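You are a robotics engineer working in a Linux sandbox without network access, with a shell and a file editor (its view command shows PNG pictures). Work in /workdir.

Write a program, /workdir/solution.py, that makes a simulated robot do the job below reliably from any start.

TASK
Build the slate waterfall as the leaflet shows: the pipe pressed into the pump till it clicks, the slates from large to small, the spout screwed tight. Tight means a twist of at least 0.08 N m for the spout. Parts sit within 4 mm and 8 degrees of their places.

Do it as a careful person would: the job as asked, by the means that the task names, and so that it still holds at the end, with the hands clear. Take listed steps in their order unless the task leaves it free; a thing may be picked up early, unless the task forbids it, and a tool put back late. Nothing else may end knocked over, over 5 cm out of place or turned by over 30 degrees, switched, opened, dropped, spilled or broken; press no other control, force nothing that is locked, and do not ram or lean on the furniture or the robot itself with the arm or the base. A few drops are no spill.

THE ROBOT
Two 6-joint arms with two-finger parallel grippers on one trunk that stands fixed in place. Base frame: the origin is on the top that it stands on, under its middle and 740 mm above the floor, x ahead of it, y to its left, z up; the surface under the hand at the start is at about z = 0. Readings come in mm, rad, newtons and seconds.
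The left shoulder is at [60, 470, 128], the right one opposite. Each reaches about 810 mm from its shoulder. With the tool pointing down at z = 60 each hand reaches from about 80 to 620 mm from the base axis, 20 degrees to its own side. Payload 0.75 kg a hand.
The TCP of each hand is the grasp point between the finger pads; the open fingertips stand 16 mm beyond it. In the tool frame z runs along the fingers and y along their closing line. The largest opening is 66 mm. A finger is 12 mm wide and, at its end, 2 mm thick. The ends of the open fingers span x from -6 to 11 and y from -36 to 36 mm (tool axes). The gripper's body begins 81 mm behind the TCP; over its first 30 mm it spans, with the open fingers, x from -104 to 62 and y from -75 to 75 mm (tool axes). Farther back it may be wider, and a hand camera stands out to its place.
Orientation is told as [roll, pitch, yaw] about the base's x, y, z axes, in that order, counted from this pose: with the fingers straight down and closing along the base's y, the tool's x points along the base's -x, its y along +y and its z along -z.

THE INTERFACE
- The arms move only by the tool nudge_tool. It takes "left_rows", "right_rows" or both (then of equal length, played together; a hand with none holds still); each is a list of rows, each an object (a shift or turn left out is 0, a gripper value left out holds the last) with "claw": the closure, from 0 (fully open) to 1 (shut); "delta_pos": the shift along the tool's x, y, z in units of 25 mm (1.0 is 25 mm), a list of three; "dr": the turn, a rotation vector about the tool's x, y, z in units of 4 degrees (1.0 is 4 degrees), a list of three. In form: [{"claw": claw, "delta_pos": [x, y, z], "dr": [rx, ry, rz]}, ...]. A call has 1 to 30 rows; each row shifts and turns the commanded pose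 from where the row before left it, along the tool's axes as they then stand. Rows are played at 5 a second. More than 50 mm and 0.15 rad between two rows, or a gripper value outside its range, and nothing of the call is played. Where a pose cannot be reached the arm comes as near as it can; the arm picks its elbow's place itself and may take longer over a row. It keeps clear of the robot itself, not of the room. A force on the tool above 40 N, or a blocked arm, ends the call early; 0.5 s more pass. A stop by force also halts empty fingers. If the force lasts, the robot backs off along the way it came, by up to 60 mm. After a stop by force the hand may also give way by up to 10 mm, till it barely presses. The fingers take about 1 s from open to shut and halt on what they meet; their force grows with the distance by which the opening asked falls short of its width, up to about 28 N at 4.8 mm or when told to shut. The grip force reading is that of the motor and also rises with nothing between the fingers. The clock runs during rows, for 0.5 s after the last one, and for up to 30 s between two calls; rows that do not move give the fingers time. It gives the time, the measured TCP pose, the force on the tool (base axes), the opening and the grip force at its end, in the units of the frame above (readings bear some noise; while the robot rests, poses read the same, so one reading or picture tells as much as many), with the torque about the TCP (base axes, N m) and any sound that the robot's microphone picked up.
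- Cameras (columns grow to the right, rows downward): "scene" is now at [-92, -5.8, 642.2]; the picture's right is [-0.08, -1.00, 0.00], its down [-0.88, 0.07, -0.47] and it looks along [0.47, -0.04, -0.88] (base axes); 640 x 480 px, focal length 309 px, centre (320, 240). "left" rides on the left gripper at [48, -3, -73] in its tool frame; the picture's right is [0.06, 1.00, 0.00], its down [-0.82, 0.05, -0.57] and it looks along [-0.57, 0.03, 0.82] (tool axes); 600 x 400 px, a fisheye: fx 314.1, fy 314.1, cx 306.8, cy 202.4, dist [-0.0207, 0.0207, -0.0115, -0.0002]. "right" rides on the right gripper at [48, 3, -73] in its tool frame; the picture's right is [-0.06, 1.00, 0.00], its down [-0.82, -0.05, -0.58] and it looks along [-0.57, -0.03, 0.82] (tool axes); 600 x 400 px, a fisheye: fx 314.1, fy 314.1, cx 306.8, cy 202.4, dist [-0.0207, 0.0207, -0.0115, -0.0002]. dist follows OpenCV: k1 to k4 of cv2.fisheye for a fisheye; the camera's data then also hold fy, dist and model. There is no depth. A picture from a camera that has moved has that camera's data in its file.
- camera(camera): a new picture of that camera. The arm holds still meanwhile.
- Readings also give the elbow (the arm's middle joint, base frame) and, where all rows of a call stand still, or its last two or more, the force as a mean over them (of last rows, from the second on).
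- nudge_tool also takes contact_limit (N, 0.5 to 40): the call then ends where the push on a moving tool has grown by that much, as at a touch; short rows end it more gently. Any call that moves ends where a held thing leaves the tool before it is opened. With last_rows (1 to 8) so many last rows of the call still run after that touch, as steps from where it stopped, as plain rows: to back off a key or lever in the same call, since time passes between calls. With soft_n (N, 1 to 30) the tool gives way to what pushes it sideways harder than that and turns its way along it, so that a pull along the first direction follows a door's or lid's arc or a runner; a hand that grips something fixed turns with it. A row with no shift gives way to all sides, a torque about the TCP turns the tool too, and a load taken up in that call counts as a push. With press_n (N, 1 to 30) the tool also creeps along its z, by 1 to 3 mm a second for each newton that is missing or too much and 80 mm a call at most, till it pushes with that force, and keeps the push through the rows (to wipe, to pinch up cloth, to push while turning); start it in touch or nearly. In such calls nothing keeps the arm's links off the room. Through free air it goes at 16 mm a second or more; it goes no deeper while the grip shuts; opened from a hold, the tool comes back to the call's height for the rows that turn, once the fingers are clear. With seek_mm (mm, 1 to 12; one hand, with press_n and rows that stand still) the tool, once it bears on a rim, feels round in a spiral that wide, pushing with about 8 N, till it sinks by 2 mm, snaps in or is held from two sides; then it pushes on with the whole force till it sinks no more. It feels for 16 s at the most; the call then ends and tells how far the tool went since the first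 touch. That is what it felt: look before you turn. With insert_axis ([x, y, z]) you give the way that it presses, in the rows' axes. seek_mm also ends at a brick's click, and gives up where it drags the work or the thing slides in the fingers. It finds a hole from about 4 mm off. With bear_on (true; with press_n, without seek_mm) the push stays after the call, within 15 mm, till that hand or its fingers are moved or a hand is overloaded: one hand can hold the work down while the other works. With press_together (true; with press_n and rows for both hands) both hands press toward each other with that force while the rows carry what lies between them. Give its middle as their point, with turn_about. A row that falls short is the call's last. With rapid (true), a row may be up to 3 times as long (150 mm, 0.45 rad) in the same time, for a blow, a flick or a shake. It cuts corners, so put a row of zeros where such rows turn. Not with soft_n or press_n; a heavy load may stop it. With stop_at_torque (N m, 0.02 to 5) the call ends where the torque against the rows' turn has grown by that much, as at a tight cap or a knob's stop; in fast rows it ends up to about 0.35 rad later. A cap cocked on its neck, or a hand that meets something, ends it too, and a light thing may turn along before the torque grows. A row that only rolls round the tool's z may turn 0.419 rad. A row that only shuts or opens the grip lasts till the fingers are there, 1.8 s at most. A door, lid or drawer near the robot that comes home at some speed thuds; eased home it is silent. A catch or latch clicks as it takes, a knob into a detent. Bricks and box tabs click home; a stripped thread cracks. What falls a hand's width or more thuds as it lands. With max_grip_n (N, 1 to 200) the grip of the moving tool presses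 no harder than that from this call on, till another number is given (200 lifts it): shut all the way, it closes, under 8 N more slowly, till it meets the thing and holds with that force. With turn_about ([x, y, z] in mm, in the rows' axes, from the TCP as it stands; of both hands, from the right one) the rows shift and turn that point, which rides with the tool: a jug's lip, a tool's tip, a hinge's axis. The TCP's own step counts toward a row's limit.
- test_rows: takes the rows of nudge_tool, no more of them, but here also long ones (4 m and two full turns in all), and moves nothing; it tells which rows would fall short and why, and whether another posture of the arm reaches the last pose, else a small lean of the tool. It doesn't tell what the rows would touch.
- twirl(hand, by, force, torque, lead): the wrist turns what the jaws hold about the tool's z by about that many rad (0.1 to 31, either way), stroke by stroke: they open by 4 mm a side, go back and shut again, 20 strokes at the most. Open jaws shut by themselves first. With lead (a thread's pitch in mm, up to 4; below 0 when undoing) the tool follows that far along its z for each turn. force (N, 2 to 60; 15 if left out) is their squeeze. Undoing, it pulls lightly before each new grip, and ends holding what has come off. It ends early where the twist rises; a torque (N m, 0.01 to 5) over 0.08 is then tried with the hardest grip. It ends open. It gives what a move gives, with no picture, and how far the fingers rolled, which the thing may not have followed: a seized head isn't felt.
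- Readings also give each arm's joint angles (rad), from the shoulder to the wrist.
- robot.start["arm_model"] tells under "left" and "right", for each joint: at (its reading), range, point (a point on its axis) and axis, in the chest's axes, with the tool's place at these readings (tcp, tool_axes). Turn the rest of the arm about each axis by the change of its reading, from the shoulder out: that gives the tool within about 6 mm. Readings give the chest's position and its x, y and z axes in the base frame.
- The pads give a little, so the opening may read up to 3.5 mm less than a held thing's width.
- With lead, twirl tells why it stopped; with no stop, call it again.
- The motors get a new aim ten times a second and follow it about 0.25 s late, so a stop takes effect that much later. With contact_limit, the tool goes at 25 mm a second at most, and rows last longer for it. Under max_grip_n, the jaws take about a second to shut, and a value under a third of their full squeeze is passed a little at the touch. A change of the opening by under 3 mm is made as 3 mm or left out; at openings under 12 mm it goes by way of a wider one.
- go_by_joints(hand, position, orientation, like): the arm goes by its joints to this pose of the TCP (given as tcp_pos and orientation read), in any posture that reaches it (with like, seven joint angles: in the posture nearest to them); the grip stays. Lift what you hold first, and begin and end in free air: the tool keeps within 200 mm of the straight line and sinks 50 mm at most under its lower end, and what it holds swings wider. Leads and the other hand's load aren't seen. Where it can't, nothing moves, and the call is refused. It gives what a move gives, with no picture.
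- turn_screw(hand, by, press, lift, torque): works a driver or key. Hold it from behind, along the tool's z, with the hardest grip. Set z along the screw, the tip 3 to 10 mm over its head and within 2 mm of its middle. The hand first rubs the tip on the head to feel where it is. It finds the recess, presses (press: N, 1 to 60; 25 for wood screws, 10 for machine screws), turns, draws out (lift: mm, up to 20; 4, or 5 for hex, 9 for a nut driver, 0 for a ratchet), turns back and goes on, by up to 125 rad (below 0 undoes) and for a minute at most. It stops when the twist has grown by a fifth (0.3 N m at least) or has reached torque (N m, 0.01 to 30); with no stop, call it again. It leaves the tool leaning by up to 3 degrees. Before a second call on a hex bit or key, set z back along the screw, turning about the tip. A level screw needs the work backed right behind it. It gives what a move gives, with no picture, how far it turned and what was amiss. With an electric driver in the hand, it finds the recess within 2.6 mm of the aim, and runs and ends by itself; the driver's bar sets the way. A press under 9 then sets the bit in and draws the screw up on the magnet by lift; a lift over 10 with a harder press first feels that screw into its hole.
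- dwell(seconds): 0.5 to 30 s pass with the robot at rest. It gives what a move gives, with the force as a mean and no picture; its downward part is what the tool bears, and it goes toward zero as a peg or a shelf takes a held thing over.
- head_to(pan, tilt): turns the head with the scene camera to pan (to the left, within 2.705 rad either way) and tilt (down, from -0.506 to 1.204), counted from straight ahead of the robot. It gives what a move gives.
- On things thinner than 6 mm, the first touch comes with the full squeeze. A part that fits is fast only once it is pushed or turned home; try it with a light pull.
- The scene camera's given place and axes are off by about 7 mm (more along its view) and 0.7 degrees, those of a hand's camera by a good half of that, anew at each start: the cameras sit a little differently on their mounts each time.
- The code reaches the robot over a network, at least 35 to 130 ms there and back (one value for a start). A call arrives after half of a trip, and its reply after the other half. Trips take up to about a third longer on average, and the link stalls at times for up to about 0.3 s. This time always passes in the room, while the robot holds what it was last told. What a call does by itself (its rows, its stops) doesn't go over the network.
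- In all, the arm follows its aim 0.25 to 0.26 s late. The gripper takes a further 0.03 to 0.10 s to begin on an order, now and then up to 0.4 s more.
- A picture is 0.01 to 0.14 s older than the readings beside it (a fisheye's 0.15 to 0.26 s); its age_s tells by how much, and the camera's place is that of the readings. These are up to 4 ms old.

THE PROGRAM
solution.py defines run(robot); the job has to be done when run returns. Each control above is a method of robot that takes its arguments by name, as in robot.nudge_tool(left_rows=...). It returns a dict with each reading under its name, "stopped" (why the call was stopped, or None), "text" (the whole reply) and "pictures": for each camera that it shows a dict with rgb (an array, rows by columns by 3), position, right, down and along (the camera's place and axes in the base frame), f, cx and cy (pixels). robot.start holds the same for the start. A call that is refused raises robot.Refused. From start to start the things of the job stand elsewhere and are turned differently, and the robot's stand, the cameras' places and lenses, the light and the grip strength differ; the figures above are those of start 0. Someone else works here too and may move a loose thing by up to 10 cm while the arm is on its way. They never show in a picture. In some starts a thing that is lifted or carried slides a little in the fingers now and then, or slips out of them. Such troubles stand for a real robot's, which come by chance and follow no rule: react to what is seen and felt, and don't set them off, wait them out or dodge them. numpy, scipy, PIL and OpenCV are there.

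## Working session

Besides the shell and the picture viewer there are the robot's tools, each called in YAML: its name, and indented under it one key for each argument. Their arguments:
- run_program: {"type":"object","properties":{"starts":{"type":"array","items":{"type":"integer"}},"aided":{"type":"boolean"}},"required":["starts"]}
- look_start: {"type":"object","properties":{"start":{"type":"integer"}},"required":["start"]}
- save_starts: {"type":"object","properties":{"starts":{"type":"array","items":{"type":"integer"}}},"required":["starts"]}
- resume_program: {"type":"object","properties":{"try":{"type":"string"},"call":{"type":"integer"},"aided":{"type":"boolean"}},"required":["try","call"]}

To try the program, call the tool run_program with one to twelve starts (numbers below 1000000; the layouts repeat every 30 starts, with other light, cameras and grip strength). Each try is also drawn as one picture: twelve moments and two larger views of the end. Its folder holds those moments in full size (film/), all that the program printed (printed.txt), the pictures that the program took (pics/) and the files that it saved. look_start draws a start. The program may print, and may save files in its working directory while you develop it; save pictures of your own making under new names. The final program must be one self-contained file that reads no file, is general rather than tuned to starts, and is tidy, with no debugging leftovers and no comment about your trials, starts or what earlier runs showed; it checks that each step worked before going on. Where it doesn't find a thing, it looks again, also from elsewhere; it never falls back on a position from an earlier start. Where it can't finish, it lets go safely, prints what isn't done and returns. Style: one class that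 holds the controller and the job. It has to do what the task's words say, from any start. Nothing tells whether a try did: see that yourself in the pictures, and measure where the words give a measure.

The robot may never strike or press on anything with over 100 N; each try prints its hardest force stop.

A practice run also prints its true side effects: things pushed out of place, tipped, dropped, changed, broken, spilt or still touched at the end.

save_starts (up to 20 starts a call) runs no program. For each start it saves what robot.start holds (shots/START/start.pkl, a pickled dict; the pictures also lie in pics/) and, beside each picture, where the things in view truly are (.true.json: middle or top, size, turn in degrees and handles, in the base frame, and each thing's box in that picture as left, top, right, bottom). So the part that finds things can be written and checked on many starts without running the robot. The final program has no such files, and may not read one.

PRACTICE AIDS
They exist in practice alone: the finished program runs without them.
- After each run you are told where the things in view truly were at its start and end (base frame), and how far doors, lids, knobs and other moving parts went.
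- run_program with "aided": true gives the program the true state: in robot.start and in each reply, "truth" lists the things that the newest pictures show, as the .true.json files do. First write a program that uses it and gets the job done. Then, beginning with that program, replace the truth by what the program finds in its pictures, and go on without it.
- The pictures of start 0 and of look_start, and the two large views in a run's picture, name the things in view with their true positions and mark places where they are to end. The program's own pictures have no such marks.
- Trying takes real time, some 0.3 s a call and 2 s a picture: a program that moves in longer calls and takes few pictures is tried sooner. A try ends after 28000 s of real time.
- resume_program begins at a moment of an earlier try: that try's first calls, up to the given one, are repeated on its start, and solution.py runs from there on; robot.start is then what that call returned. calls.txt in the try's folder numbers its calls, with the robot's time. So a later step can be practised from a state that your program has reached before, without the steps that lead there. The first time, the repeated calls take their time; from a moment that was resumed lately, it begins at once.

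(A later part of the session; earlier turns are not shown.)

run_program:
  starts: [186,187,188,191,197,230,235,210,211,212,213,214]
  aided: true

```text
start 186: the simulator could not run this start; take another

start 187: the simulator could not run this start; take another

start 188: the program ran to its end; ended at 2199 s after 1523 calls; force stops 0; side effects: none; picture: runs/066_start188/film.png
truly, at the start (base frame, mm): waterfall basin middle [324.0, -34.0, 28.0], turned -87.0 degrees; cordless pump middle [147.0, 123.0, 17.0], turned -41.0 degrees; filter jacket middle [460.0, 36.0, 13.0], turned -72.0 degrees; basin deck middle [345.0, 265.0, 11.0], turned -116.0 degrees; largest slate middle [248.0, -247.0, 5.0], turned -84.0 degrees; spacer middle [490.0, -537.0, 7.0], turned -50.0 degrees; large slate middle [27.0, -227.0, 5.0], turned 13.0 degrees; spacer middle [200.0, -90.0, 7.0], turned 16.0 degrees; middle slate middle [377.0, -300.0, 5.0], turned -103.0 degrees; spacer middle [537.0, -278.0, 7.0], turned 86.0 degrees; small slate middle [371.0, -468.0, 5.0], turned -96.0 degrees; spacer middle [336.0, -179.0, 7.0], turned -95.0 degrees; smallest slate middle [118.0, -327.0, 5.0], turned 47.0 degrees; plant cup middle [481.0, -417.0, 33.0], turned -144.0 degrees; plant cup middle [411.0, -212.0, 33.0], turned 83.0 degrees; riser pipe middle [177.0, 257.0, 84.0], turned -119.0 degrees
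truly, at the end (base frame, mm): waterfall basin middle [325.0, -33.0, 28.0], turned -87.0 degrees; basin deck middle [325.0, -32.0, 57.0], turned -87.0 degrees; largest slate middle [325.0, -33.0, 72.0], turned -88.0 degrees; spacer middle [325.0, -33.0, 108.0], turned 12.0 degrees; large slate middle [325.0, -33.0, 96.0], turned 152.0 degrees; spacer middle [325.0, -33.0, 84.0], turned 77.0 degrees; middle slate middle [326.0, -33.0, 120.0], turned -148.0 degrees; small slate middle [326.0, -33.0, 144.0], turned 112.0 degrees; smallest slate middle [326.0, -33.0, 168.0], turned -176.0 degrees; plant cup middle [276.0, 43.0, 56.0], turned -53.0 degrees; plant cup middle [375.0, -108.0, 56.0], turned 172.0 degrees; riser pipe middle [325.0, -33.0, 105.0], turned -101.0 degrees; spout middle [325.0, -33.0, 189.0], turned -170.0 degrees; wiper head middle [55.0, 635.0, 23.0], turned -90.0 degrees; rake head middle [105.0, 695.0, 22.0], turned -90.0 degrees; brush head middle [5.0, 695.0, 20.0], turned -90.0 degrees
The waterfall is built.
rec 1 tests 229 END t=2199 cpu=205 pics=144

start 191: the program ran to its end; ended at 2388 s after 2019 calls; force stops 0; side effects: none; picture: runs/066_start191/film.png
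truly, at the start (base frame, mm): waterfall basin middle [310.0, 112.0, 28.0], turned -87.0 degrees; cordless pump middle [278.0, 278.0, 17.0], turned 105.0 degrees; filter jacket middle [151.0, 51.0, 13.0], turned -144.0 degrees; basin deck middle [400.0, 350.0, 11.0], turned -90.0 degrees; largest slate middle [291.0, -196.0, 5.0], turned 148.0 degrees; spacer middle [494.0, -168.0, 7.0], turned -71.0 degrees; large slate middle [415.0, -75.0, 5.0], turned -81.0 degrees; spacer middle [222.0, -365.0, 7.0], turned -172.0 degrees; middle slate middle [268.0, -83.0, 5.0], turned -172.0 degrees; spacer middle [451.0, 177.0, 7.0], turned 42.0 degrees; small slate middle [395.0, -421.0, 5.0], turned -65.0 degrees; spacer middle [510.0, -318.0, 7.0], turned -173.0 degrees; smallest slate middle [72.0, -298.0, 5.0], turned -104.0 degrees; plant cup middle [48.0, -102.0, 33.0], turned 123.0 degrees; plant cup middle [448.0, -330.0, 33.0], turned 75.0 degrees; riser pipe middle [156.0, 325.0, 84.0], turned -62.0 degrees
truly, at the end (base frame, mm): waterfall basin middle [310.0, 112.0, 28.0], turned -87.0 degrees; basin deck middle [311.0, 112.0, 57.0], turned -87.0 degrees; largest slate middle [311.0, 112.0, 72.0], turned 93.0 degrees; large slate middle [311.0, 112.0, 96.0], turned -26.0 degrees; spacer middle [310.0, 112.0, 156.0], turned -18.0 degrees; middle slate middle [310.0, 112.0, 120.0], turned -146.0 degrees; small slate middle [310.0, 112.0, 144.0], turned 113.0 degrees; smallest slate middle [310.0, 112.0, 168.0], turned 5.0 degrees; plant cup middle [361.0, 38.0, 56.0], turned 82.0 degrees; plant cup middle [261.0, 187.0, 56.0], turned 138.0 degrees; spout middle [310.0, 112.0, 189.0], turned 92.0 degrees; wiper head middle [55.0, 735.0, 23.0], turned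 -90.0 degrees; rake head middle [105.0, 795.0, 22.0], turned -90.0 degrees; cottage middle [250.0, -585.0, 26.0], turned -90.0 degrees; brush head middle [5.0, 795.0, 20.0], turned -90.0 degrees; fir trunk middle [335.0, -595.0, 34.0], turned -90.0 degrees
The waterfall is built.
rec 2 tests 627 END t=2388 cpu=213 pics=167

start 197: the program ran to its end; ended at 2452 s after 2038 calls; force stops 0; side effects: none; picture: runs/066_start197/film.png
truly, at the start (base frame, mm): waterfall basin middle [320.0, 157.0, 28.0], turned -91.0 degrees; cordless pump middle [304.0, 671.0, 17.0], turned -124.0 degrees; filter jacket middle [259.0, 380.0, 13.0], turned 75.0 degrees; basin deck middle [417.0, 416.0, 11.0], turned -90.0 degrees; largest slate middle [183.0, 101.0, 5.0], turned 94.0 degrees; spacer middle [473.0, 193.0, 7.0], turned -118.0 degrees; large slate middle [362.0, -16.0, 5.0], turned -16.0 degrees; spacer middle [134.0, 5.0, 7.0], turned 26.0 degrees; middle slate middle [148.0, -130.0, 5.0], turned 12.0 degrees; spacer middle [430.0, -145.0, 7.0], turned -49.0 degrees; small slate middle [153.0, -308.0, 5.0], turned -132.0 degrees; spacer middle [288.0, -104.0, 7.0], turned 33.0 degrees; smallest slate middle [239.0, -27.0, 5.0], turned 12.0 degrees; plant cup middle [487.0, -223.0, 33.0], turned -69.0 degrees; plant cup middle [382.0, -288.0, 33.0], turned 66.0 degrees; riser pipe middle [250.0, 562.0, 84.0], turned -97.0 degrees
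truly, at the end (base frame, mm): waterfall basin middle [321.0, 157.0, 28.0], turned -91.0 degrees; basin deck middle [321.0, 157.0, 57.0], turned 88.0 degrees; largest slate middle [322.0, 158.0, 72.0], turned 87.0 degrees; spacer middle [321.0, 157.0, 156.0], turned -75.0 degrees; large slate middle [321.0, 157.0, 96.0], turned -32.0 degrees; middle slate middle [321.0, 157.0, 120.0], turned -152.0 degrees; small slate middle [321.0, 158.0, 144.0], turned -72.0 degrees; smallest slate middle [321.0, 157.0, 168.0], turned -1.0 degrees; plant cup middle [277.0, 236.0, 56.0], turned -12.0 degrees; plant cup middle [365.0, 78.0, 56.0], turned 152.0 degrees; spout middle [321.0, 158.0, 189.0], turned 83.0 degrees; wiper head middle [55.0, 835.0, 23.0], turned -90.0 degrees; pipe holder middle [250.0, 562.0, 15.0], turned -97.0 degrees; garden base middle [305.0, -680.0, 12.0], turned -90.0 degrees; cottage middle [250.0, -485.0, 26.0], turned -90.0 degrees; brush head middle [5.0, 895.0, 20.0], turned -90.0 degrees
The waterfall is built.
rec 1 tests 590 END t=2452 cpu=224 pics=170

start 230: the simulator could not run this start; take another

start 235: the simulator could not run this start; take another

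start 210: the simulator could not run this start; take another

start 211: the program ran to its end; ended at 2958 s after 2239 calls; force stops 0; side effects: none; picture: runs/066_start211/film.png
truly, at the start (base frame, mm): waterfall basin middle [310.0, 139.0, 28.0], turned -90.0 degrees; cordless pump middle [447.0, 311.0, 17.0], turned 174.0 degrees; filter jacket middle [196.0, 343.0, 13.0], turned -169.0 degrees; basin deck middle [438.0, 532.0, 11.0], turned 5.0 degrees; largest slate middle [104.0, 143.0, 5.0], turned -57.0 degrees; spacer middle [327.0, -284.0, 7.0], turned -16.0 degrees; large slate middle [550.0, -127.0, 5.0], turned -92.0 degrees; spacer middle [280.0, -36.0, 7.0], turned -157.0 degrees; middle slate middle [33.0, -156.0, 5.0], turned -132.0 degrees; spacer middle [461.0, 141.0, 7.0], turned 38.0 degrees; small slate middle [450.0, -200.0, 5.0], turned 178.0 degrees; spacer middle [103.0, 35.0, 7.0], turned -63.0 degrees; smallest slate middle [454.0, 88.0, 5.0], turned -180.0 degrees; plant cup middle [352.0, -42.0, 33.0], turned -48.0 degrees; plant cup middle [500.0, -269.0, 33.0], turned 146.0 degrees; riser pipe middle [242.0, 485.0, 84.0], turned -124.0 degrees
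truly, at the end (base frame, mm): waterfall basin middle [310.0, 139.0, 28.0], turned -91.0 degrees; basin deck middle [311.0, 139.0, 57.0], turned -90.0 degrees; largest slate middle [311.0, 139.0, 72.0], turned -91.0 degrees; large slate middle [311.0, 139.0, 96.0], turned -30.0 degrees; middle slate middle [311.0, 139.0, 120.0], turned 29.0 degrees; small slate middle [311.0, 139.0, 144.0], turned -71.0 degrees; spacer middle [311.0, 139.0, 156.0], turned 32.0 degrees; smallest slate middle [311.0, 139.0, 168.0], turned -179.0 degrees; plant cup middle [266.0, 218.0, 56.0], turned -34.0 degrees; plant cup middle [356.0, 61.0, 56.0], turned 123.0 degrees; spout middle [310.0, 139.0, 189.0], turned -91.0 degrees; wiper head middle [55.0, 835.0, 23.0], turned -90.0 degrees; garden base middle [305.0, -680.0, 12.0], turned -90.0 degrees; pipe holder middle [242.0, 485.0, 15.0], turned -124.0 degrees; cottage middle [250.0, -485.0, 26.0], turned -90.0 degrees; brush head middle [5.0, 895.0, 20.0], turned -90.0 degrees
The waterfall is built.
rec 5 tests 607 END t=2958 cpu=253 pics=227

start 212: the program did not end by itself; ended at 1036 s after 945 calls; force stops 0; side effects: none; picture: runs/066_start212/film.png
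truly, at the start (base frame, mm): waterfall basin middle [286.0, 12.0, 28.0], turned -85.0 degrees; cordless pump middle [442.0, 16.0, 17.0], turned 48.0 degrees; filter jacket middle [112.0, 22.0, 13.0], turned 101.0 degrees; basin deck middle [373.0, 255.0, 11.0], turned -94.0 degrees; largest slate middle [240.0, -215.0, 5.0], turned -90.0 degrees; spacer middle [506.0, -321.0, 7.0], turned -64.0 degrees; large slate middle [459.0, -503.0, 5.0], turned -24.0 degrees; spacer middle [46.0, -291.0, 7.0], turned 81.0 degrees; middle slate middle [45.0, -136.0, 5.0], turned 86.0 degrees; spacer middle [171.0, -325.0, 7.0], turned -16.0 degrees; small slate middle [431.0, -348.0, 5.0], turned 8.0 degrees; spacer middle [357.0, -202.0, 7.0], turned -127.0 degrees; smallest slate middle [437.0, -157.0, 5.0], turned 172.0 degrees; plant cup middle [436.0, -257.0, 33.0], turned -176.0 degrees; plant cup middle [556.0, -411.0, 33.0], turned 120.0 degrees; riser pipe middle [214.0, 358.0, 84.0], turned -60.0 degrees
truly, at the end (base frame, mm): waterfall basin middle [286.0, 13.0, 28.0], turned -85.0 degrees; basin deck middle [286.0, 13.0, 57.0], turned -85.0 degrees; largest slate middle [287.0, 12.0, 72.0], turned -85.0 degrees; spacer middle [506.0, -321.0, 7.0], turned -64.0 degrees; large slate middle [286.0, 14.0, 96.0], turned -25.0 degrees; spacer middle [46.0, -291.0, 7.0], turned 81.0 degrees; middle slate middle [288.0, 13.0, 120.0], turned 34.0 degrees; spacer middle [287.0, 14.0, 108.0], turned 108.0 degrees; small slate middle [431.0, -348.0, 5.0], turned 8.0 degrees; spacer middle [287.0, 13.0, 84.0], turned 89.0 degrees; smallest slate middle [437.0, -157.0, 5.0], turned 172.0 degrees; plant cup middle [338.0, -61.0, 56.0], turned -113.0 degrees; plant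 cup middle [235.0, 87.0, 56.0], turned -141.0 degrees; riser pipe middle [287.0, 13.0, 105.0], turned -41.0 degrees; spout middle [330.0, -137.0, 15.0], turned 98.0 degrees; wiper head middle [55.0, 635.0, 23.0], turned -90.0 degrees

start 213: the program ran to its end; ended at 2120 s after 1346 calls; force stops 0; side effects: none; picture: runs/066_start213/film.png
truly, at the start (base frame, mm): waterfall basin middle [328.0, -9.0, 28.0], turned -89.0 degrees; cordless pump middle [119.0, 15.0, 17.0], turned -95.0 degrees; filter jacket middle [169.0, 91.0, 13.0], turned 152.0 degrees; basin deck middle [446.0, 365.0, 11.0], turned 157.0 degrees; largest slate middle [237.0, -225.0, 5.0], turned -70.0 degrees; spacer middle [508.0, -404.0, 7.0], turned -177.0 degrees; large slate middle [398.0, -248.0, 5.0], turned 154.0 degrees; spacer middle [375.0, -339.0, 7.0], turned -177.0 degrees; middle slate middle [617.0, -306.0, 5.0], turned 30.0 degrees; spacer middle [407.0, -164.0, 7.0], turned 41.0 degrees; small slate middle [275.0, -405.0, 5.0], turned 129.0 degrees; spacer middle [430.0, -537.0, 7.0], turned 161.0 degrees; smallest slate middle [65.0, -144.0, 5.0], turned 93.0 degrees; plant cup middle [453.0, -109.0, 33.0], turned -84.0 degrees; plant cup middle [110.0, -353.0, 33.0], turned -129.0 degrees; riser pipe middle [264.0, 284.0, 84.0], turned -118.0 degrees
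truly, at the end (base frame, mm): waterfall basin middle [328.0, -9.0, 28.0], turned -89.0 degrees; basin deck middle [329.0, -8.0, 57.0], turned -89.0 degrees; largest slate middle [329.0, -9.0, 72.0], turned -88.0 degrees; large slate middle [329.0, -9.0, 96.0], turned -29.0 degrees; spacer middle [329.0, -8.0, 108.0], turned -84.0 degrees; middle slate middle [329.0, -9.0, 120.0], turned 31.0 degrees; spacer middle [329.0, -9.0, 84.0], turned 29.0 degrees; small slate middle [329.0, -9.0, 144.0], turned -68.0 degrees; spacer middle [329.0, -9.0, 132.0], turned -61.0 degrees; smallest slate middle [329.0, -9.0, 168.0], turned 9.0 degrees; plant cup middle [377.0, -85.0, 56.0], turned 56.0 degrees; plant cup middle [281.0, 69.0, 56.0], turned 20.0 degrees; riser pipe middle [328.0, -9.0, 105.0], turned 106.0 degrees; spout middle [328.0, -9.0, 189.0], turned -91.0 degrees; wiper head middle [55.0, 635.0, 23.0], turned -90.0 degrees; rake head middle [105.0, 695.0, 22.0], turned -90.0 degrees
The waterfall is built.
rec 1 tests 56 END t=2120 cpu=199 pics=140

start 214: the program ran to its end; ended at 2032 s after 1499 calls; force stops 0; side effects: none; picture: runs/066_start214/film.png
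truly, at the start (base frame, mm): waterfall basin middle [327.0, -47.0, 28.0], turned -180.0 degrees; cordless pump middle [373.0, 103.0, 17.0], turned 180.0 degrees; filter jacket middle [44.0, 266.0, 13.0], turned -48.0 degrees; basin deck middle [402.0, 277.0, 11.0], turned 93.0 degrees; largest slate middle [264.0, -266.0, 5.0], turned -102.0 degrees; spacer middle [452.0, -161.0, 7.0], turned -16.0 degrees; large slate middle [161.0, -125.0, 5.0], turned 98.0 degrees; spacer middle [180.0, -322.0, 7.0], turned 118.0 degrees; middle slate middle [23.0, -155.0, 5.0], turned 67.0 degrees; spacer middle [245.0, -415.0, 7.0], turned 65.0 degrees; small slate middle [588.0, -348.0, 5.0], turned 40.0 degrees; spacer middle [445.0, -376.0, 7.0], turned 26.0 degrees; smallest slate middle [421.0, -304.0, 5.0], turned -140.0 degrees; plant cup middle [372.0, -187.0, 33.0], turned -172.0 degrees; plant cup middle [534.0, -237.0, 33.0], turned -16.0 degrees; riser pipe middle [274.0, 248.0, 84.0], turned -101.0 degrees
truly, at the end (base frame, mm): waterfall basin middle [327.0, -47.0, 28.0], turned -180.0 degrees; basin deck middle [328.0, -46.0, 57.0], turned -180.0 degrees; largest slate middle [328.0, -47.0, 72.0], turned 180.0 degrees; large slate middle [328.0, -47.0, 96.0], turned -120.0 degrees; middle slate middle [328.0, -47.0, 120.0], turned 119.0 degrees; small slate middle [328.0, -47.0, 144.0], turned 20.0 degrees; smallest slate middle [328.0, -47.0, 168.0], turned -92.0 degrees; plant cup middle [405.0, 0.0, 56.0], turned -169.0 degrees; plant cup middle [250.0, -93.0, 56.0], turned -47.0 degrees; spout middle [327.0, -47.0, 189.0], turned 83.0 degrees; wiper head middle [55.0, 635.0, 23.0], turned -90.0 degrees; rake head middle [105.0, 695.0, 22.0],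 turned -90.0 degrees; brush head middle [5.0, 695.0, 20.0], turned -90.0 degrees; cottage middle [250.0, -685.0, 26.0], turned -90.0 degrees; cottage roof middle [250.0, -590.0, 16.0], turned -90.0 degrees; green tool handle middle [45.0, 800.0, 8.0], turned -90.0 degrees
The waterfall is built.
rec 1 tests 247 END t=2032 cpu=200 pics=142
```

```bash
cd /workdir; ls runs | grep 066; ls -la runs/066_start212 runs/066_start186 runs/066_start210 runs/065_start205 | head -70; tail -5 runs/066_start212/calls.txt | cut -c1-300; cat runs/066_start212/printed.txt | tail; free -g; df -h /workdir /tmp; du -sh runs
```

```text
066_start186
066_start187
066_start188
066_start191
066_start197
066_start210
066_start211
066_start212
066_start213
066_start214
066_start230
066_start235
runs/065_start205:
total 2968
drwxr-xr-x   4 agent agent   4096 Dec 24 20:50 .
drwxr-xr-x 136 agent agent   4096 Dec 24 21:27 ..
drwxr-xr-x   2 agent agent  69632 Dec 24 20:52 .link
-rw-r--r--   1 agent agent  73743 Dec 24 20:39 ck_00_54.pkl
-rw-r--r--   1 agent agent  82628 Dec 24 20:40 ck_01_107.pkl
-rw-r--r--   1 agent agent  92161 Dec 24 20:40 ck_02_180.pkl
-rw-r--r--   1 agent agent 109223 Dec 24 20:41 ck_03_276.pkl
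-rw-r--r--   1 agent agent 116532 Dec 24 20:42 ck_04_345.pkl
-rw-r--r--   1 agent agent 166479 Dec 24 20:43 ck_05_452.pkl
-rw-r--r--   1 agent agent 173839 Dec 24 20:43 ck_06_503.pkl
-rw-r--r--   1 agent agent 189864 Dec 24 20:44 ck_07_587.pkl
-rw-r--r--   1 agent agent 204339 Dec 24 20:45 ck_08_658.pkl
-rw-r--r--   1 agent agent 226757 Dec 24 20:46 ck_09_782.pkl
-rw-r--r--   1 agent agent 241608 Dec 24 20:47 ck_10_849.pkl
-rw-r--r--   1 agent agent 256126 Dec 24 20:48 ck_11_913.pkl
-rw-r--r--   1 agent agent 269322 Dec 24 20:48 ck_12_973.pkl
-rw-r--r--   1 agent agent 276479 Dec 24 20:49 ck_13_1028.pkl
-rw-r--r--   1 agent agent 307998 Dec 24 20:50 ck_14_1109.pkl
drwxr-xr-x   2 agent agent  12288 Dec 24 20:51 pics
-rw-r--r--   1 agent agent      0 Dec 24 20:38 printed.txt
-rw-r--r--   1 agent agent 125049 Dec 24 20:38 solution.py

runs/066_start186:
total 1932
drwxr-xr-x   4 agent agent   4096 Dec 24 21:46 .
drwxr-xr-x 136 agent agent   4096 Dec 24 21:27 ..
drwxr-xr-x   2 agent agent  49152 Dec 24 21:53 .link
-rw-r--r--   1 agent agent  72346 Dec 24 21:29 ck_00_54.pkl
-rw-r--r--   1 agent agent 120230 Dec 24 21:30 ck_01_163.pkl
-rw-r--r--   1 agent agent 194453 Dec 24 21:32 ck_02_334.pkl
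-rw-r--r--   1 agent agent 210353 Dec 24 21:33 ck_03_422.pkl
-rw-r--r--   1 agent agent 217814 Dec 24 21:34 ck_04_492.pkl
-rw-r--r--   1 agent agent 224414 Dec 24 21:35 ck_05_552.pkl
-rw-r--r--   1 agent agent 234684 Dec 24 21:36 ck_06_666.pkl
-rw-r--r--   1 agent agent 239257 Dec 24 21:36 ck_07_731.pkl
-rw-r--r--   1 agent agent 245676 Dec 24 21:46 ck_08_802.pkl
drwxr-xr-x   2 agent agent  12288 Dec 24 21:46 pics
-rw-r--r--   1 agent agent      0 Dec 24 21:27 printed.txt
-rw-r--r--   1 agent agent 125707 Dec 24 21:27 solution.py

runs/066_start210:
total 1720
drwxr-xr-x   4 agent agent   4096 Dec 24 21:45 .
drwxr-xr-x 136 agent agent   4096 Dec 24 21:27 ..
drwxr-xr-x   2 agent agent  65536 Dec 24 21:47 .link
-rw-r--r--   1 agent agent  71885 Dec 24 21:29 ck_00_53.pkl
-rw-r--r--   1 agent agent  80606 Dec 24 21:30 ck_01_108.pkl
-rw-r--r--   1 agent agent  89016 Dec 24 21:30 ck_02_174.pkl
-rw-r--r--   1 agent agent 104489 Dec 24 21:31 ck_03_271.pkl
-rw-r--r--   1 agent agent 118706 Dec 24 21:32 ck_04_370.pkl
-rw-r--r--   1 agent agent 197039 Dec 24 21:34 ck_05_683.pkl
-rw-r--r--   1 agent agent 204347 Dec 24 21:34 ck_06_734.pkl
-rw-r--r--   1 agent agent 211802 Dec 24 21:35 ck_07_802.pkl
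-rw-r--r--   1 agent agent 221953 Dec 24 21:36 ck_08_880.pkl
-rw-r--r--   1 agent agent 228949 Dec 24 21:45 ck_09_940.pkl
drwxr-xr-x   2 agent agent  12288 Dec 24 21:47 pics
-rw-r--r--   1 agent agent      0 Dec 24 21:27 printed.txt
-rw-r--r--   1 agent agent 125707 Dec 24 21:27 solution.py

runs/066_start212:
total 3396
drwxr-xr-x   4 agent agent    4096 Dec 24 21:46 .
drwxr-xr-x 136 agent agent    4096 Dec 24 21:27 ..
-rw-r--r--   1 agent agent   20516 Jan  1  1970 calls.txt
-rw-r--r--   1 agent agent   71867 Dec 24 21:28 ck_00_53.pkl
-rw-r--r--   1 agent agent   79703 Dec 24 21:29 ck_01_102.pkl
-rw-r--r--   1 agent agent   88087 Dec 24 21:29 ck_02_159.pkl
-rw-r--r--   1 agent agent  103388 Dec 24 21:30 ck_03_248.pkl
941 1035.6 s test_rows
942 1035.7 s test_rows
943 1035.8 s test_rows
944 1035.8 s test_rows
945 1036.0 s test_rows
               total        used        free      shared  buff/cache   available
Mem:               3           0           3           0           0           3
Swap:              0           0           0
Filesystem      Size  Used Avail Use% Mounted on
/dev/vda        252G   11G   71G  13% /
/dev/vda        252G   11G   71G  13% /
8.3G	runs
```

```bash
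cd /workdir && W=200 ./st 066_start188 066_start191 066_start197 066_start211 066_start213 066_start214 | cut -c1-220 | head -150; ./lg 066_start213 | awk '/install ======== smallest/{p=1} p' | cut -c1-250 | head -70
```

```text
## 066_start188 The waterfall is built. rec 1 tests 229 END t=2199 cpu=205 pics=144 
 314 put_down (75.0 150.0 0.0 y135.0 t0.0)
 529 REPLY  None ['heard: snap']
pump:165 jacket:249 pipe:427 deck:546 cup:631 cup:730 largest:798 spacer:872 large:954 spacer:1038 middle:1120 spacer:1239 small:1318 spacer:1400 smallest:1471 spout:1545 
## 066_start191 The waterfall is built. rec 2 tests 627 END t=2388 cpu=213 pics=167 
 355 REPLY  None ['heard: snap']
 555 TROUBLE in place the right arm finds no way with the cup
 557 put_down (125.0 -75.0 0.0 y135.0 t0.0)
 700 confirm -> False right cup (355.7 -630.4 0.0 y0.0 t0.0) 0.61 #360
 721 confirm -> False right cup (355.7 -630.6 0.0 y0.0 t0.0) 0.56 #361
 997 put_down (150.0 0.0 0.0 y90.0 t0.0)
1814 put_down (150.0 0.0 0.0 y45.0 t0.0)
pump:122 jacket:184 pipe:248 deck:372 cup:454 cup:578 cup:684 largest:813 spacer:886 large:964 spacer:1172 middle:1252 spacer:1349 small:1423 spacer:1501 smallest:1769 spout:1930 
## 066_start197 The waterfall is built. rec 1 tests 590 END t=2452 cpu=224 pics=170 
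 151 confirm -> False left pump (256.1 1.0 0.0 y13.0 t0.0) 0.61 #57
 448 REPLY  None ['heard: snap']
 671 put_down (75.0 125.0 0.0 y150.0 t0.0)
 810 put_down (125.0 250.0 0.0 y0.0 t0.0)
1334 put_down (125.0 125.0 0.0 y90.0 t0.0)
1606 put_down (125.0 0.0 0.0 y45.0 t0.0)
pump:118 jacket:293 pipe:354 deck:463 cup:548 cup:631 largest:779 spacer:902 large:982 spacer:1087 middle:1300 spacer:1456 small:1556 spacer:1867 smallest:1935 spout:2030 
## 066_start211 The waterfall is built. rec 5 tests 607 END t=2958 cpu=253 pics=227 
 349 REPLY  None ['heard: snap']
 526 TROUBLE in pick the cup isn't where it was
 534 confirm -> False right cup (503.2 -262.3 0.0 y0.0 t0.0) 1.84 #287
 902 put_down (225.0 -100.0 0.0 y135.0 t0.0)
1453 put_down (150.0 -25.0 0.0 y135.0 t0.0)
1584 confirm -> False right spacer (237.0 -378.1 0.0 y0.0 t0.0) 0.53 #781
1608 confirm -> False right spacer (232.3 -378.3 0.0 y0.0 t0.0) 0.49 #782
1611 confirm -> False right spacer (241.4 -412.7 0.0 y0.0 t0.0) 0.47 #783
1623 confirm -> False left spacer (676.2 734.5 0.0 y0.0 t0.0) 0.45 #784
1738 confirm -> False left spacer (105.1 35.0 0.0 y0.0 t0.0) 0.90 #785 true spacer [103.0, 35.0, 7.0] y-63
1928 TROUBLE in fetch no spacer was found
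1952 confirm -> False right spacer (231.7 -378.3 0.0 y0.0 t0.0) 0.51 #786
2068 REPLY  stopped in row 9 (left hand): the held thing left the tool []
2068 TROUBLE in pick the left arm was stopped: stopped in row 9 (left hand): the held thing left the tool
2081 confirm -> False left spacer (140.8 34.9 0.0 y0.0 t0.0) 0.65 #792 true spacer [138.0, 33.0, 7.0] y-59
2112 confirm -> False left spacer (135.7 30.2 0.0 y0.0 t0.0) 0.60 #793 true spacer [138.0, 33.0, 7.0] y-59
2117 confirm -> False left fallen spacer (131.7 29.7 0.0 y113.2 t0.0) 0.57 #794 true spacer [138.0, 33.0, 7.0] y-59
2135 confirm -> False right spacer (232.8 -377.8 0.0 y0.0 t0.0) 0.56 #795
2139 confirm -> False right spacer (259.9 -417.5 0.0 y0.0 t0.0) 0.50 #796
2168 confirm -> False right fallen spacer (227.5 -10.3 0.0 y-32.2 t0.0) 0.59 #797
2187 confirm -> False left fallen spacer (245.8 19.8 0.0 y158.6 t0.0) 0.46 #798
2193 confirm -> False left fallen spacer (145.7 33.4 -0.0 y40.0 t0.0) 0.46 #799 true spacer [138.0, 33.0, 7.0] y-59
2319 TROUBLE in fetch no spacer was found
pump:117 jacket:179 pipe:254 deck:364 cup:445 cup:530 cup:593 largest:684 spacer:804 large:875 spacer:1012 middle:1162 spacer:1308 small:1405 spacer:1567 spacer:1931 spacer:2077 spacer:2321 smallest:2448 spout:2513 
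## 066_start213 The waterfall is built. rec 1 tests 56 END t=2120 cpu=199 pics=140 
 461 REPLY  None ['heard: snap']
pump:168 jacket:263 pipe:353 deck:477 cup:576 cup:690 largest:764 spacer:838 large:914 spacer:1000 middle:1074 spacer:1156 small:1292 spacer:1373 smallest:1448 spout:1525 
## 066_start214 The waterfall is built. rec 1 tests 247 END t=2032 cpu=200 pics=142 
 440 REPLY  None ['heard: snap']
1340 confirm -> False left spacer (515.0 541.0 0.0 y0.0 t0.0) 0.59 #670
pump:170 jacket:239 pipe:314 deck:456 cup:556 cup:645 largest:707 spacer:782 large:875 spacer:952 middle:1035 spacer:1118 small:1250 spacer:1326 smallest:1417 spout:1485 
1448 install ======== smallest slate
1454 confirm -> True right smallest slate (64.3 -142.9 0.0 y91.1 t0.0) 1.76 #695 true smallest slate [65.0, -144.0, 5.0] y93
1454 pick smallest slate right lean 18 w 40 cost 2.0 from (64.3 -142.9 0.0 y91.1 t0.0) to (331.0 -6.5 163.0 y3.1 t0.0)
1464 closely smallest slate joint #696 0.79 alone #699 0.72  moved [ 0.1  0.2 -0.7] [0.  0.  0.1]
1473 steps 47:0.1,-0.6,-0.8|2 37:-0.2,-0.8,0.0|1 29:-1.4,0.2,-0.1|2 22:0.0,-1.1,0.6|2 16:0.4,-1.4,-1.1|2 11:-0.1,-0.4,-0.2|1 7:-0.6,-0.8,-0.9|7
1480 check_hold -> #700 sup 0.70 moved [-0.6  0.   0.4] [ 0.7 -0.9  0.7] at (61.8 -144.3 99.9 y92.0 t0.8) w39.1
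1480 pick -> width 39.1
1480 place right
1491 check_hold -> #701 sup 0.70 moved [ 0. -0. -0.] [0. 0. 0.] at (331.8 -5.3 208.2 y3.0 t0.2) w39.1
1491 fit#702 check_guide basin sup 0.97 seen 0.32 n69 moved [-0.   0.2  0. ] [ 0.   0.  -0.1]
1491 fit#703 check_guide pipe sup 0.50 seen 0.02 n2 moved [ 0.2 -0.   0. ] [0. 0. 0.]
1497 lower -> 198:0.3,0.5,-2.6|3 192:-1.4,1.3,-1.0|2 187:-0.0,-0.1,-1.3|0 183:-0.2,-0.2,-0.3|2 180:-0.2,-0.2,-0.6|3
1501 enter -> True after 4 steps: 179:-0.0,0.2,0.2|2 176:-0.3,-0.0,-1.1|1 172:0.1,0.5,-0.4|2 170:-0.8,-1.9,-3.8|2
1504 lower -> CONTACT 164:0.6,0.1,-1.3|5 161:0.2,-0.8,2.1|2 158:0.6,-0.3,4.9|8
1504 insert -> True rel (0.5 -0.4 -0.1 y0.1 t0.5)
1525 measure -> pipe seen True #712 sup 0.70 rel (0.5 0.5 26.1 y-179.3 t1.5)
1525 measure -> deck seen True #728 sup 0.97 rel (0.8 -0.7 45.4 y0.0 t0.3)
1525 measure -> smallest slate seen True #729 sup 0.81 rel (1.2 -3.6 163.3 y-87.1 t0.8)
1525 inspect -> right basin (328.1 -8.3 0.1 y91.1 t0.0) true waterfall basin [328.0, -9.0, 28.0] y-89
1525 review -> None
1525 install ======== spout
1532 confirm -> True right spout (462.0 -401.0 0.0 y0.0 t0.0) 1.88 #730
1532 pick spout right lean 18 w 25 cost 0.5 from (462.0 -401.0 0.0 y30.0 t0.0) to (331.6 -7.0 180.0 y61.1 t0.0)
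1541 closely spout joint #731 0.89 alone #733 0.88  moved [-0.1 -0.   0.6] [0. 0. 0.]
1550 steps 49:-2.0,-0.2,-1.7|3 39:-1.0,-0.2,-0.7|2 31:-0.3,-0.2,-0.2|2 24:-0.8,-0.0,-1.1|2 18:-0.6,0.2,-0.5|2 13:-0.8,0.6,0.0|1 9:-0.0,0.6,0.4|2
1557 check_hold -> #735 sup 0.90 moved [-0.  -0.  -0.5] [-0.1  0.   0. ] at (462.5 -401.4 98.1 y29.7 t0.3) w23.7
1557 pick -> width 23.7
1557 place right
1565 check_hold -> #736 sup 0.89 moved [ 0. -0. -0.] [ 0.  0. -0.] at (332.1 -6.6 207.4 y61.0 t0.4) w23.7
1565 fit#737 check_guide basin sup 0.95 seen 0.27 n59 moved [-0.2  0.3 -0. ] [ 0.  0. -0.]
1565 fit#738 check_guide pipe sup 0.76 seen 0.25 n27 moved [ 0.2 -0.1 -0. ] [0. 0. 0.]
1570 lower -> 208:-1.0,0.8,-2.5|3 202:0.3,0.5,-1.4|2 197:-0.0,-0.1,-0.9|1 193:-0.3,-0.7,-0.3|1 190:0.1,-0.2,-0.1|2
1573 enter -> True after 3 steps: 189:-0.7,-1.3,-0.6|-3 186:0.8,0.8,0.2|1 182:-1.1,0.7,-1.9|2
1575 lower -> CONTACT 178:-1.0,0.8,2.1|3 175:-0.6,1.5,4.9|7
1575 insert -> True rel (1.1 1.2 6.9 y0.2 t0.6)
1592 measure -> deck seen True #744 sup 0.94 rel (0.9 -0.7 45.6 y0.1 t0.2)
1592 measure -> spout seen True #749 sup 0.84 rel (1.1 -3.0 180.5 y-30.0 t0.7)
1592 inspect -> right basin (328.1 -8.2 0.1 y91.0 t0.0) true waterfall basin [328.0, -9.0, 28.0] y-89
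1592 review -> None
1592 plan_regrip -> right lean 24 w 25 cost 4.3 from (331.1 -7.1 180.6 y61.0 t0.7) to False
1602 closely spout joint #751 0.84 alone #753 0.82  moved [-0.  -0.1 -0. ] [0. 0. 0.]
1629 stroke -> 7 3 3 6 8 7 4 5
1637 steps 185:0.9,-0.0,-0.6|2 183:0.3,0.5,0.1|2
1678 steps 183:0.2,0.2,-0.6|2 183:0.3,0.5,-0.6|3 183:0.1,0.2,-0.6|2 183:-0.2,-0.4,-0.6|3 183:-0.6,-1.3,-0.6|1 183:-0.8,-0.9,-0.7|-0 183:-0.8,-0.1,-0.9|-0 183:-0.0,-0.7,-0.7|-1
1683 stroke -> 2 -0 -4 2 3 0 2 -0
1698 steps 185:1.2,-0.3,-0.4|3 183:0.5,-0.2,2.2|2
1785 steps 183:0.2,-0.2,2.4|3 183:-0.3,0.1,2.5|4 183:0.1,0.3,2.4|4 183:-0.9,0.2,2.2|-0 183:-0.5,-0.2,2.1|0 183:-0.8,0.5,2.2|1 183:-0.3,-0.1,2.1|-1 183:-0.0,0.4,1.9|-0
1786 stroke -> -1 6 1 3 1 3 4 3
1794 steps 185:0.8,-0.4,0.4|2 183:0.1,0.3,-0.9|2
1807 steps 183:-0.7,-0.2,-0.6|2 183:-0.7,-0.5,-0.7|1 183:-0.7,-0.3,-0.6|1 183:0.1,-0.5,-0.6|1 183:-0.1,-0.6,-0.7|0 183:-0.5,-0.1,-0.9|-1 183:0.3,-0.7,-0.7|0 183:0.3,-0.3,-1.0|0
1809 stroke -> -0 2 2 3 1 2 5 4
1817 steps 185:0.8,0.7,0.2|1 183:0.2,0.6,-0.9|2
1830 steps 183:-0.4,0.0,-0.8|2 183:-0.1,0.0,-0.9|2 183:-0.2,0.3,-1.0|2 183:-0.2,-0.3,-0.9|1 183:-0.7,-0.7,-0.1|-0 183:-0.5,-0.4,-0.7|0 183:-0.4,0.2,-1.1|0 183:0.6,-0.2,-0.9|0
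1831 stroke -> -1 1 2 -0 4 4 3 7
1839 steps 185:0.0,-0.4,1.5|1 183:-0.2,-0.8,-0.1|2
1852 steps 183:-0.7,-0.7,0.2|1 183:-0.4,-0.5,0.2|2 183:-0.6,-0.6,0.1|1 183:-0.6,-0.1,0.4|0 183:-0.6,-0.1,0.3|-0 183:-0.7,-0.3,0.2|-0 183:-0.7,-0.3,0.2|-1 183:-1.2,-0.5,0.0|-0
1853 stroke -> -1 1 4 3 3 2 4 3
1861 steps 185:1.0,-0.5,0.6|3 183:1.0,-0.0,0.3|2
1874 steps 183:0.2,0.7,-0.4|3 183:-0.0,0.5,-0.6|2 183:-0.0,0.4,-0.6|-0 183:-0.1,-0.3,-0.2|0 183:0.4,-0.9,-0.3|0 183:-0.2,-0.3,-0.4|0 183:0.6,-0.7,-0.3|0 183:0.3,-0.6,-0.5|-0
1876 stroke -> -0 5 2 1 2 3 7 -1
1883 steps 185:1.0,0.6,-0.4|3 183:0.8,0.5,-0.5|3
1896 steps 183:0.3,-0.1,-0.7|2 183:0.1,-0.1,-0.5|0 183:0.9,-0.2,-0.5|3 183:-0.1,-0.3,-0.7|2 183:0.4,-0.7,-0.7|0 183:0.9,-0.2,-0.7|0 183:1.2,-0.3,-0.6|1 183:0.0,-0.6,-0.6|-0
1898 stroke -> -3 3 0 2 2 4 5 3
1906 steps 185:0.6,-0.7,-1.3|-2 183:0.3,0.4,-1.5|-1
1918 steps 183:0.5,0.1,-0.8|2 183:0.5,0.5,-0.8|2 183:0.8,-0.2,-0.8|2 183:0.6,-0.3,-0.7|1 183:-0.5,-0.4,-0.8|-1 183:0.2,0.2,-0.9|1 183:-0.0,-0.4,-1.0|-0 183:-0.1,-0.9,-1.0|-0
1920 stroke -> 0 1 -1 2 -0 2 -1 5
1928 steps 185:-0.1,0.2,0.3|2 183:0.1,-0.0,-2.3|3
1940 steps 183:0.6,-0.0,-1.9|2 183:0.3,-0.9,-1.7|1 183:0.5,-0.7,-1.7|0 183:-0.2,-0.3,-1.9|1 183:-0.9,-0.5,-0.1|-0 183:0.1,0.3,-1.8|0 183:0.0,-0.2,-1.9|-1 183:0.1,-0.5,-2.0|0
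1942 stroke -> -1 4 1 3 3 2 0 4
1949 steps 185:-0.0,1.2,2.1|2 183:-0.1,1.0,0.6|2
```

View /workdir/runs/066_start213/film.png

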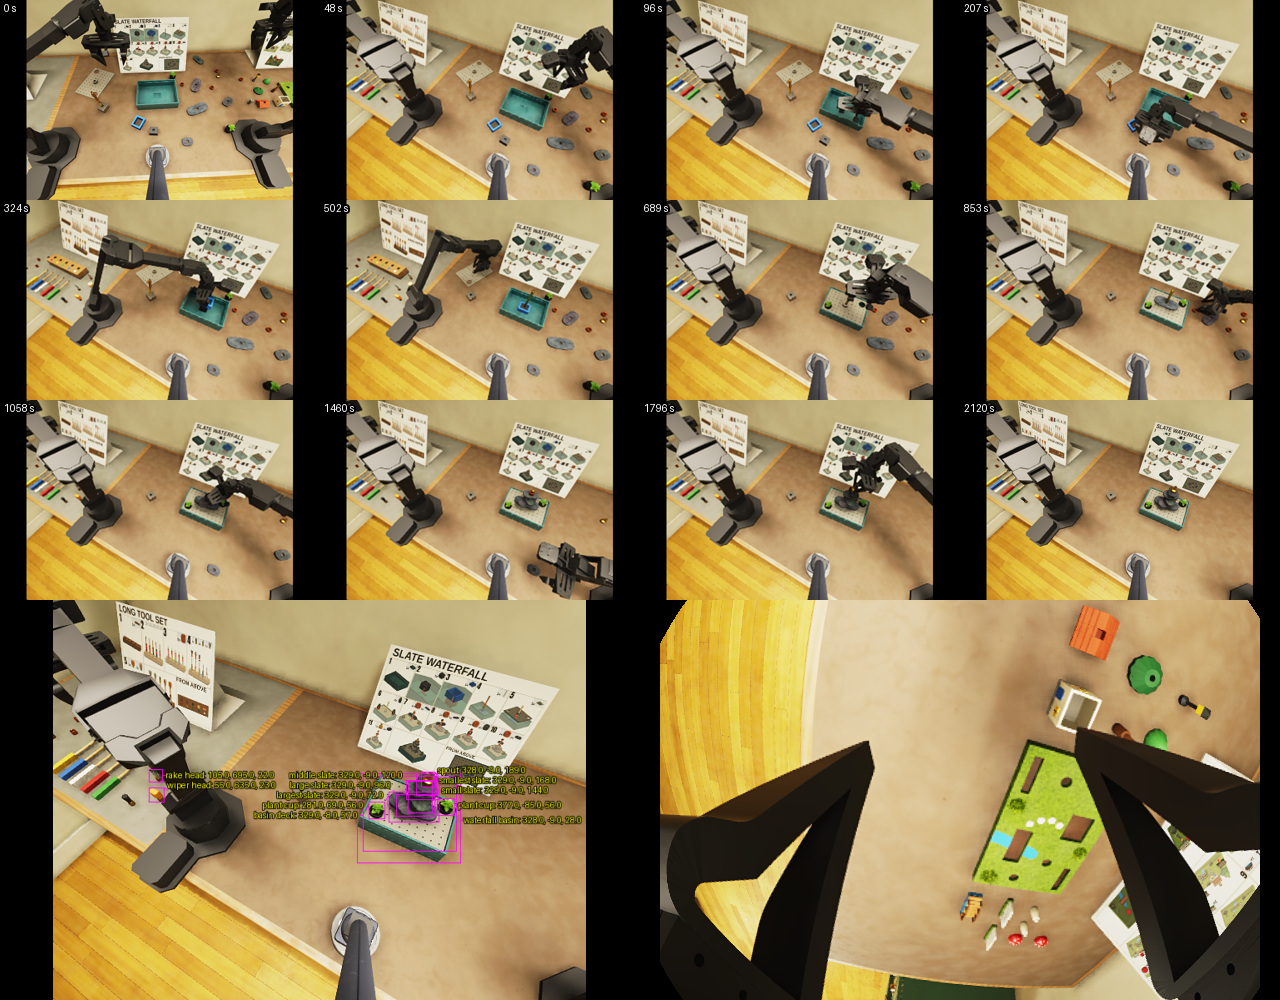

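```bash
cd /workdir && ./lg 066_start211 | awk '$1>=1567 && $1<=2450' | cut -c1-260 | grep -v "^.... steps\|measure\|lower ->" | head -70; cat dev/ov.py | head -40
```

```text
1567 inspect -> left basin (311.0 144.5 -0.0 y90.3 t0.0) true waterfall basin [310.0, 139.0, 28.0] y-90
1567 review -> None
1567 install ======== spacer
1584 confirm -> False right spacer (237.0 -378.1 0.0 y0.0 t0.0) 0.53 #781
1599 survey -> leaflets [array([510.4, 211.3]), array([ 520. , -682.3]), array([ 326.8, 1092.6])] spout(452,-64)1.91 smallest(455,95)1.86 spacer(232,-378)0.49
1608 confirm -> False right spacer (232.3 -378.3 0.0 y0.0 t0.0) 0.49 #782
1611 confirm -> False right spacer (241.4 -412.7 0.0 y0.0 t0.0) 0.47 #783
1623 confirm -> False left spacer (676.2 734.5 0.0 y0.0 t0.0) 0.45 #784
1738 confirm -> False left spacer (105.1 35.0 0.0 y0.0 t0.0) 0.90 #785 true spacer [103.0, 35.0, 7.0] y-63
1928 TROUBLE in fetch no spacer was found
1928 recover 
1931 install ======== spacer
1943 survey -> leaflets [array([510.4, 211.3]), array([ 520. , -682.3]), array([ 326.8, 1092.6])] spout(452,-64)1.91 smallest(455,95)1.86 spacer(232,-378)0.51
1952 confirm -> False right spacer (231.7 -378.3 0.0 y0.0 t0.0) 0.51 #786
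2012 confirm -> True left spacer (105.0 36.4 0.0 y0.0 t0.0) 1.57 #787 true spacer [103.0, 35.0, 7.0] y-63
2012 pick spacer left lean 24 w 24 cost 3.9 from (105.0 36.4 0.0 y-120.0 t0.0) to (312.0 144.4 149.0 y-44.7 t0.0)
2053 closely spacer joint #788 0.78 alone #791 0.74  moved [-0.   0.   0.3] [0. 0. 0.]
2068 recover 
2077 install ======== spacer
2081 confirm -> False left spacer (140.8 34.9 0.0 y0.0 t0.0) 0.65 #792 true spacer [138.0, 33.0, 7.0] y-59
2100 survey -> leaflets [array([510.4, 211.3]), array([ 520. , -682.3]), array([ 326.8, 1092.6])] spout(452,-64)1.91 smallest(455,95)1.86 spacer(136,30)0.60
2112 confirm -> False left spacer (135.7 30.2 0.0 y0.0 t0.0) 0.60 #793 true spacer [138.0, 33.0, 7.0] y-59
2117 confirm -> False left fallen spacer (131.7 29.7 0.0 y113.2 t0.0) 0.57 #794 true spacer [138.0, 33.0, 7.0] y-59
2135 confirm -> False right spacer (232.8 -377.8 0.0 y0.0 t0.0) 0.56 #795
2139 confirm -> False right spacer (259.9 -417.5 0.0 y0.0 t0.0) 0.50 #796
2168 confirm -> False right fallen spacer (227.5 -10.3 0.0 y-32.2 t0.0) 0.59 #797
2187 confirm -> False left fallen spacer (245.8 19.8 0.0 y158.6 t0.0) 0.46 #798
2193 confirm -> False left fallen spacer (145.7 33.4 -0.0 y40.0 t0.0) 0.46 #799 true spacer [138.0, 33.0, 7.0] y-59
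2319 TROUBLE in fetch no spacer was found
2319 recover 
2321 install ======== spacer
2333 survey -> leaflets [array([510.4, 211.3]), array([ 520. , -682.3]), array([ 326.8, 1092.6])] spout(452,-64)1.91 smallest(455,95)1.86 spacer(136,30)0.65
2345 confirm -> True left spacer (140.1 35.5 0.0 y0.0 t0.0) 1.50 #800 true spacer [138.0, 33.0, 7.0] y-59
2345 pick spacer left lean 10 w 24 cost 3.4 from (140.1 35.5 0.0 y-135.0 t0.0) to (312.0 144.4 149.0 y-44.7 t0.0)
2395 closely spacer joint #801 0.84 alone #803 0.79  moved [-0.   0.1  0.1] [0. 0. 0.]
2410 check_hold -> #805 sup 0.90 moved [ 0.  -0.3  0.4] [-0.6  0.  -0. ] at (142.1 37.0 99.7 y-134.9 t0.7) w22.7
2410 pick -> width 22.7
2410 place left
2418 check_hold -> #806 sup 0.78 moved [-0.  0. -0.] [-0.  0. -0.] at (312.7 144.7 208.4 y-45.0 t0.1) w22.7
2418 fit#807 check_guide basin sup 0.98 seen 0.37 n80 moved [-0.1  0.1 -0.3] [0.  0.  0.1]
2418 fit#808 check_guide pipe sup 0.64 seen 0.41 n44 moved [ 0.3  0.2 -0.1] [0. 0. 0.]
2427 enter -> True after 4 steps: 179:0.7,0.0,0.0|2 176:0.5,-0.2,0.6|2 172:-0.1,0.3,-0.1|2 170:-0.3,0.1,-1.0|2
2432 insert -> True rel (1.6 -0.5 -0.5 y-0.1 t0.6)
2448 inspect -> left basin (311.2 144.4 0.1 y90.2 t0.0) true waterfall basin [310.0, 139.0, 28.0] y-90
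2448 review -> None
2448 install ======== smallest slate
from lib import *
def load(run):
    return pickle.load(open(glob.glob(f'/workdir/runs/{run}*/fits.pkl')[0],'rb'))
def mkview(I,v):
    idx,hand,pose,lens,uv,agree,free=v; rgb=blur(cv2.imdecode(I[idx],1).astype(np.float32),0.7)
    return Record(lens=lens,pose=pose,rgb=rgb,tones=tones(rgb),free=np.unpackbits(free).reshape(rgb.shape[:2]).astype(np.float32),hand=hand,fields={})
def tile(I,f,v,size=420,full=False,pose=None):
    V=mkview(I,v); sh=SHAPES[f['kind']]; pose=f['pose'] if pose is None else pose; e=visible_edges(V,sh,pose).uv
    e=e[(e[:,0]>0)&(e[:,0]<600)&(e[:,1]>0)&(e[:,1]<400)]
    c,r=((300,200),300) if full or not len(e) else ((e.max(0)+e.min(0))/2,max(np.ptp(e,axis=0).max()/2+15,40))
    sc=size/2/r; im=cv2.resize(np.uint8(255*np.clip(V.rgb[:,:,::-1]/255,0,1)**.75*(0.7+0.3*V.free[...,None])),None,fx=sc,fy=sc,interpolation=cv2.INTER_CUBIC)
    P=lambda p:(int(((p[0]+.5)*sc-.5)*16),int(((p[1]+.5)*sc-.5)*16))
    for p in e: cv2.circle(im,P(p),14,(0,0,255),-1,cv2.LINE_AA,4)
    for p,a in zip(v[4],v[5]):
        if a>.3: cv2.circle(im,P(p),12,(0,255,0),-1,cv2.LINE_AA,4)
    im=cv2.copyMakeBorder(im,size,size,size,size,cv2.BORDER_CONSTANT); im=cv2.getRectSubPix(im,(size,size),(float(c[0]*sc+size),float(c[1]*sc+size)))
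    im=np.ascontiguousarray(im[::-1,::-1]) if V.lens.dist is not None else im
    cv2.putText(im,f"{f['n']} {f['who']} {f['kind']} {f['support']:.2f}",(4,14),0,.45,(0,255,255)); return im
if __name__=='__main__':
    ims=[]
    for a in sys.argv[1:]:
        if '_' in a: F,I=load(a); continue
        n=int(a.rstrip('f')); f=F[n]; f['n']=n
        ims+=[tile(I,f,v,full=a.endswith('f')) for v in f['views']]
    mont(ims,min(len(ims),4 if len(ims)>6 else 3),'/workdir/view/a.png')
```

```bash
cd /workdir/dev && python3 ov.py 066_start211 785 785f 792 792f 793 794
```

```text
(no output)
```

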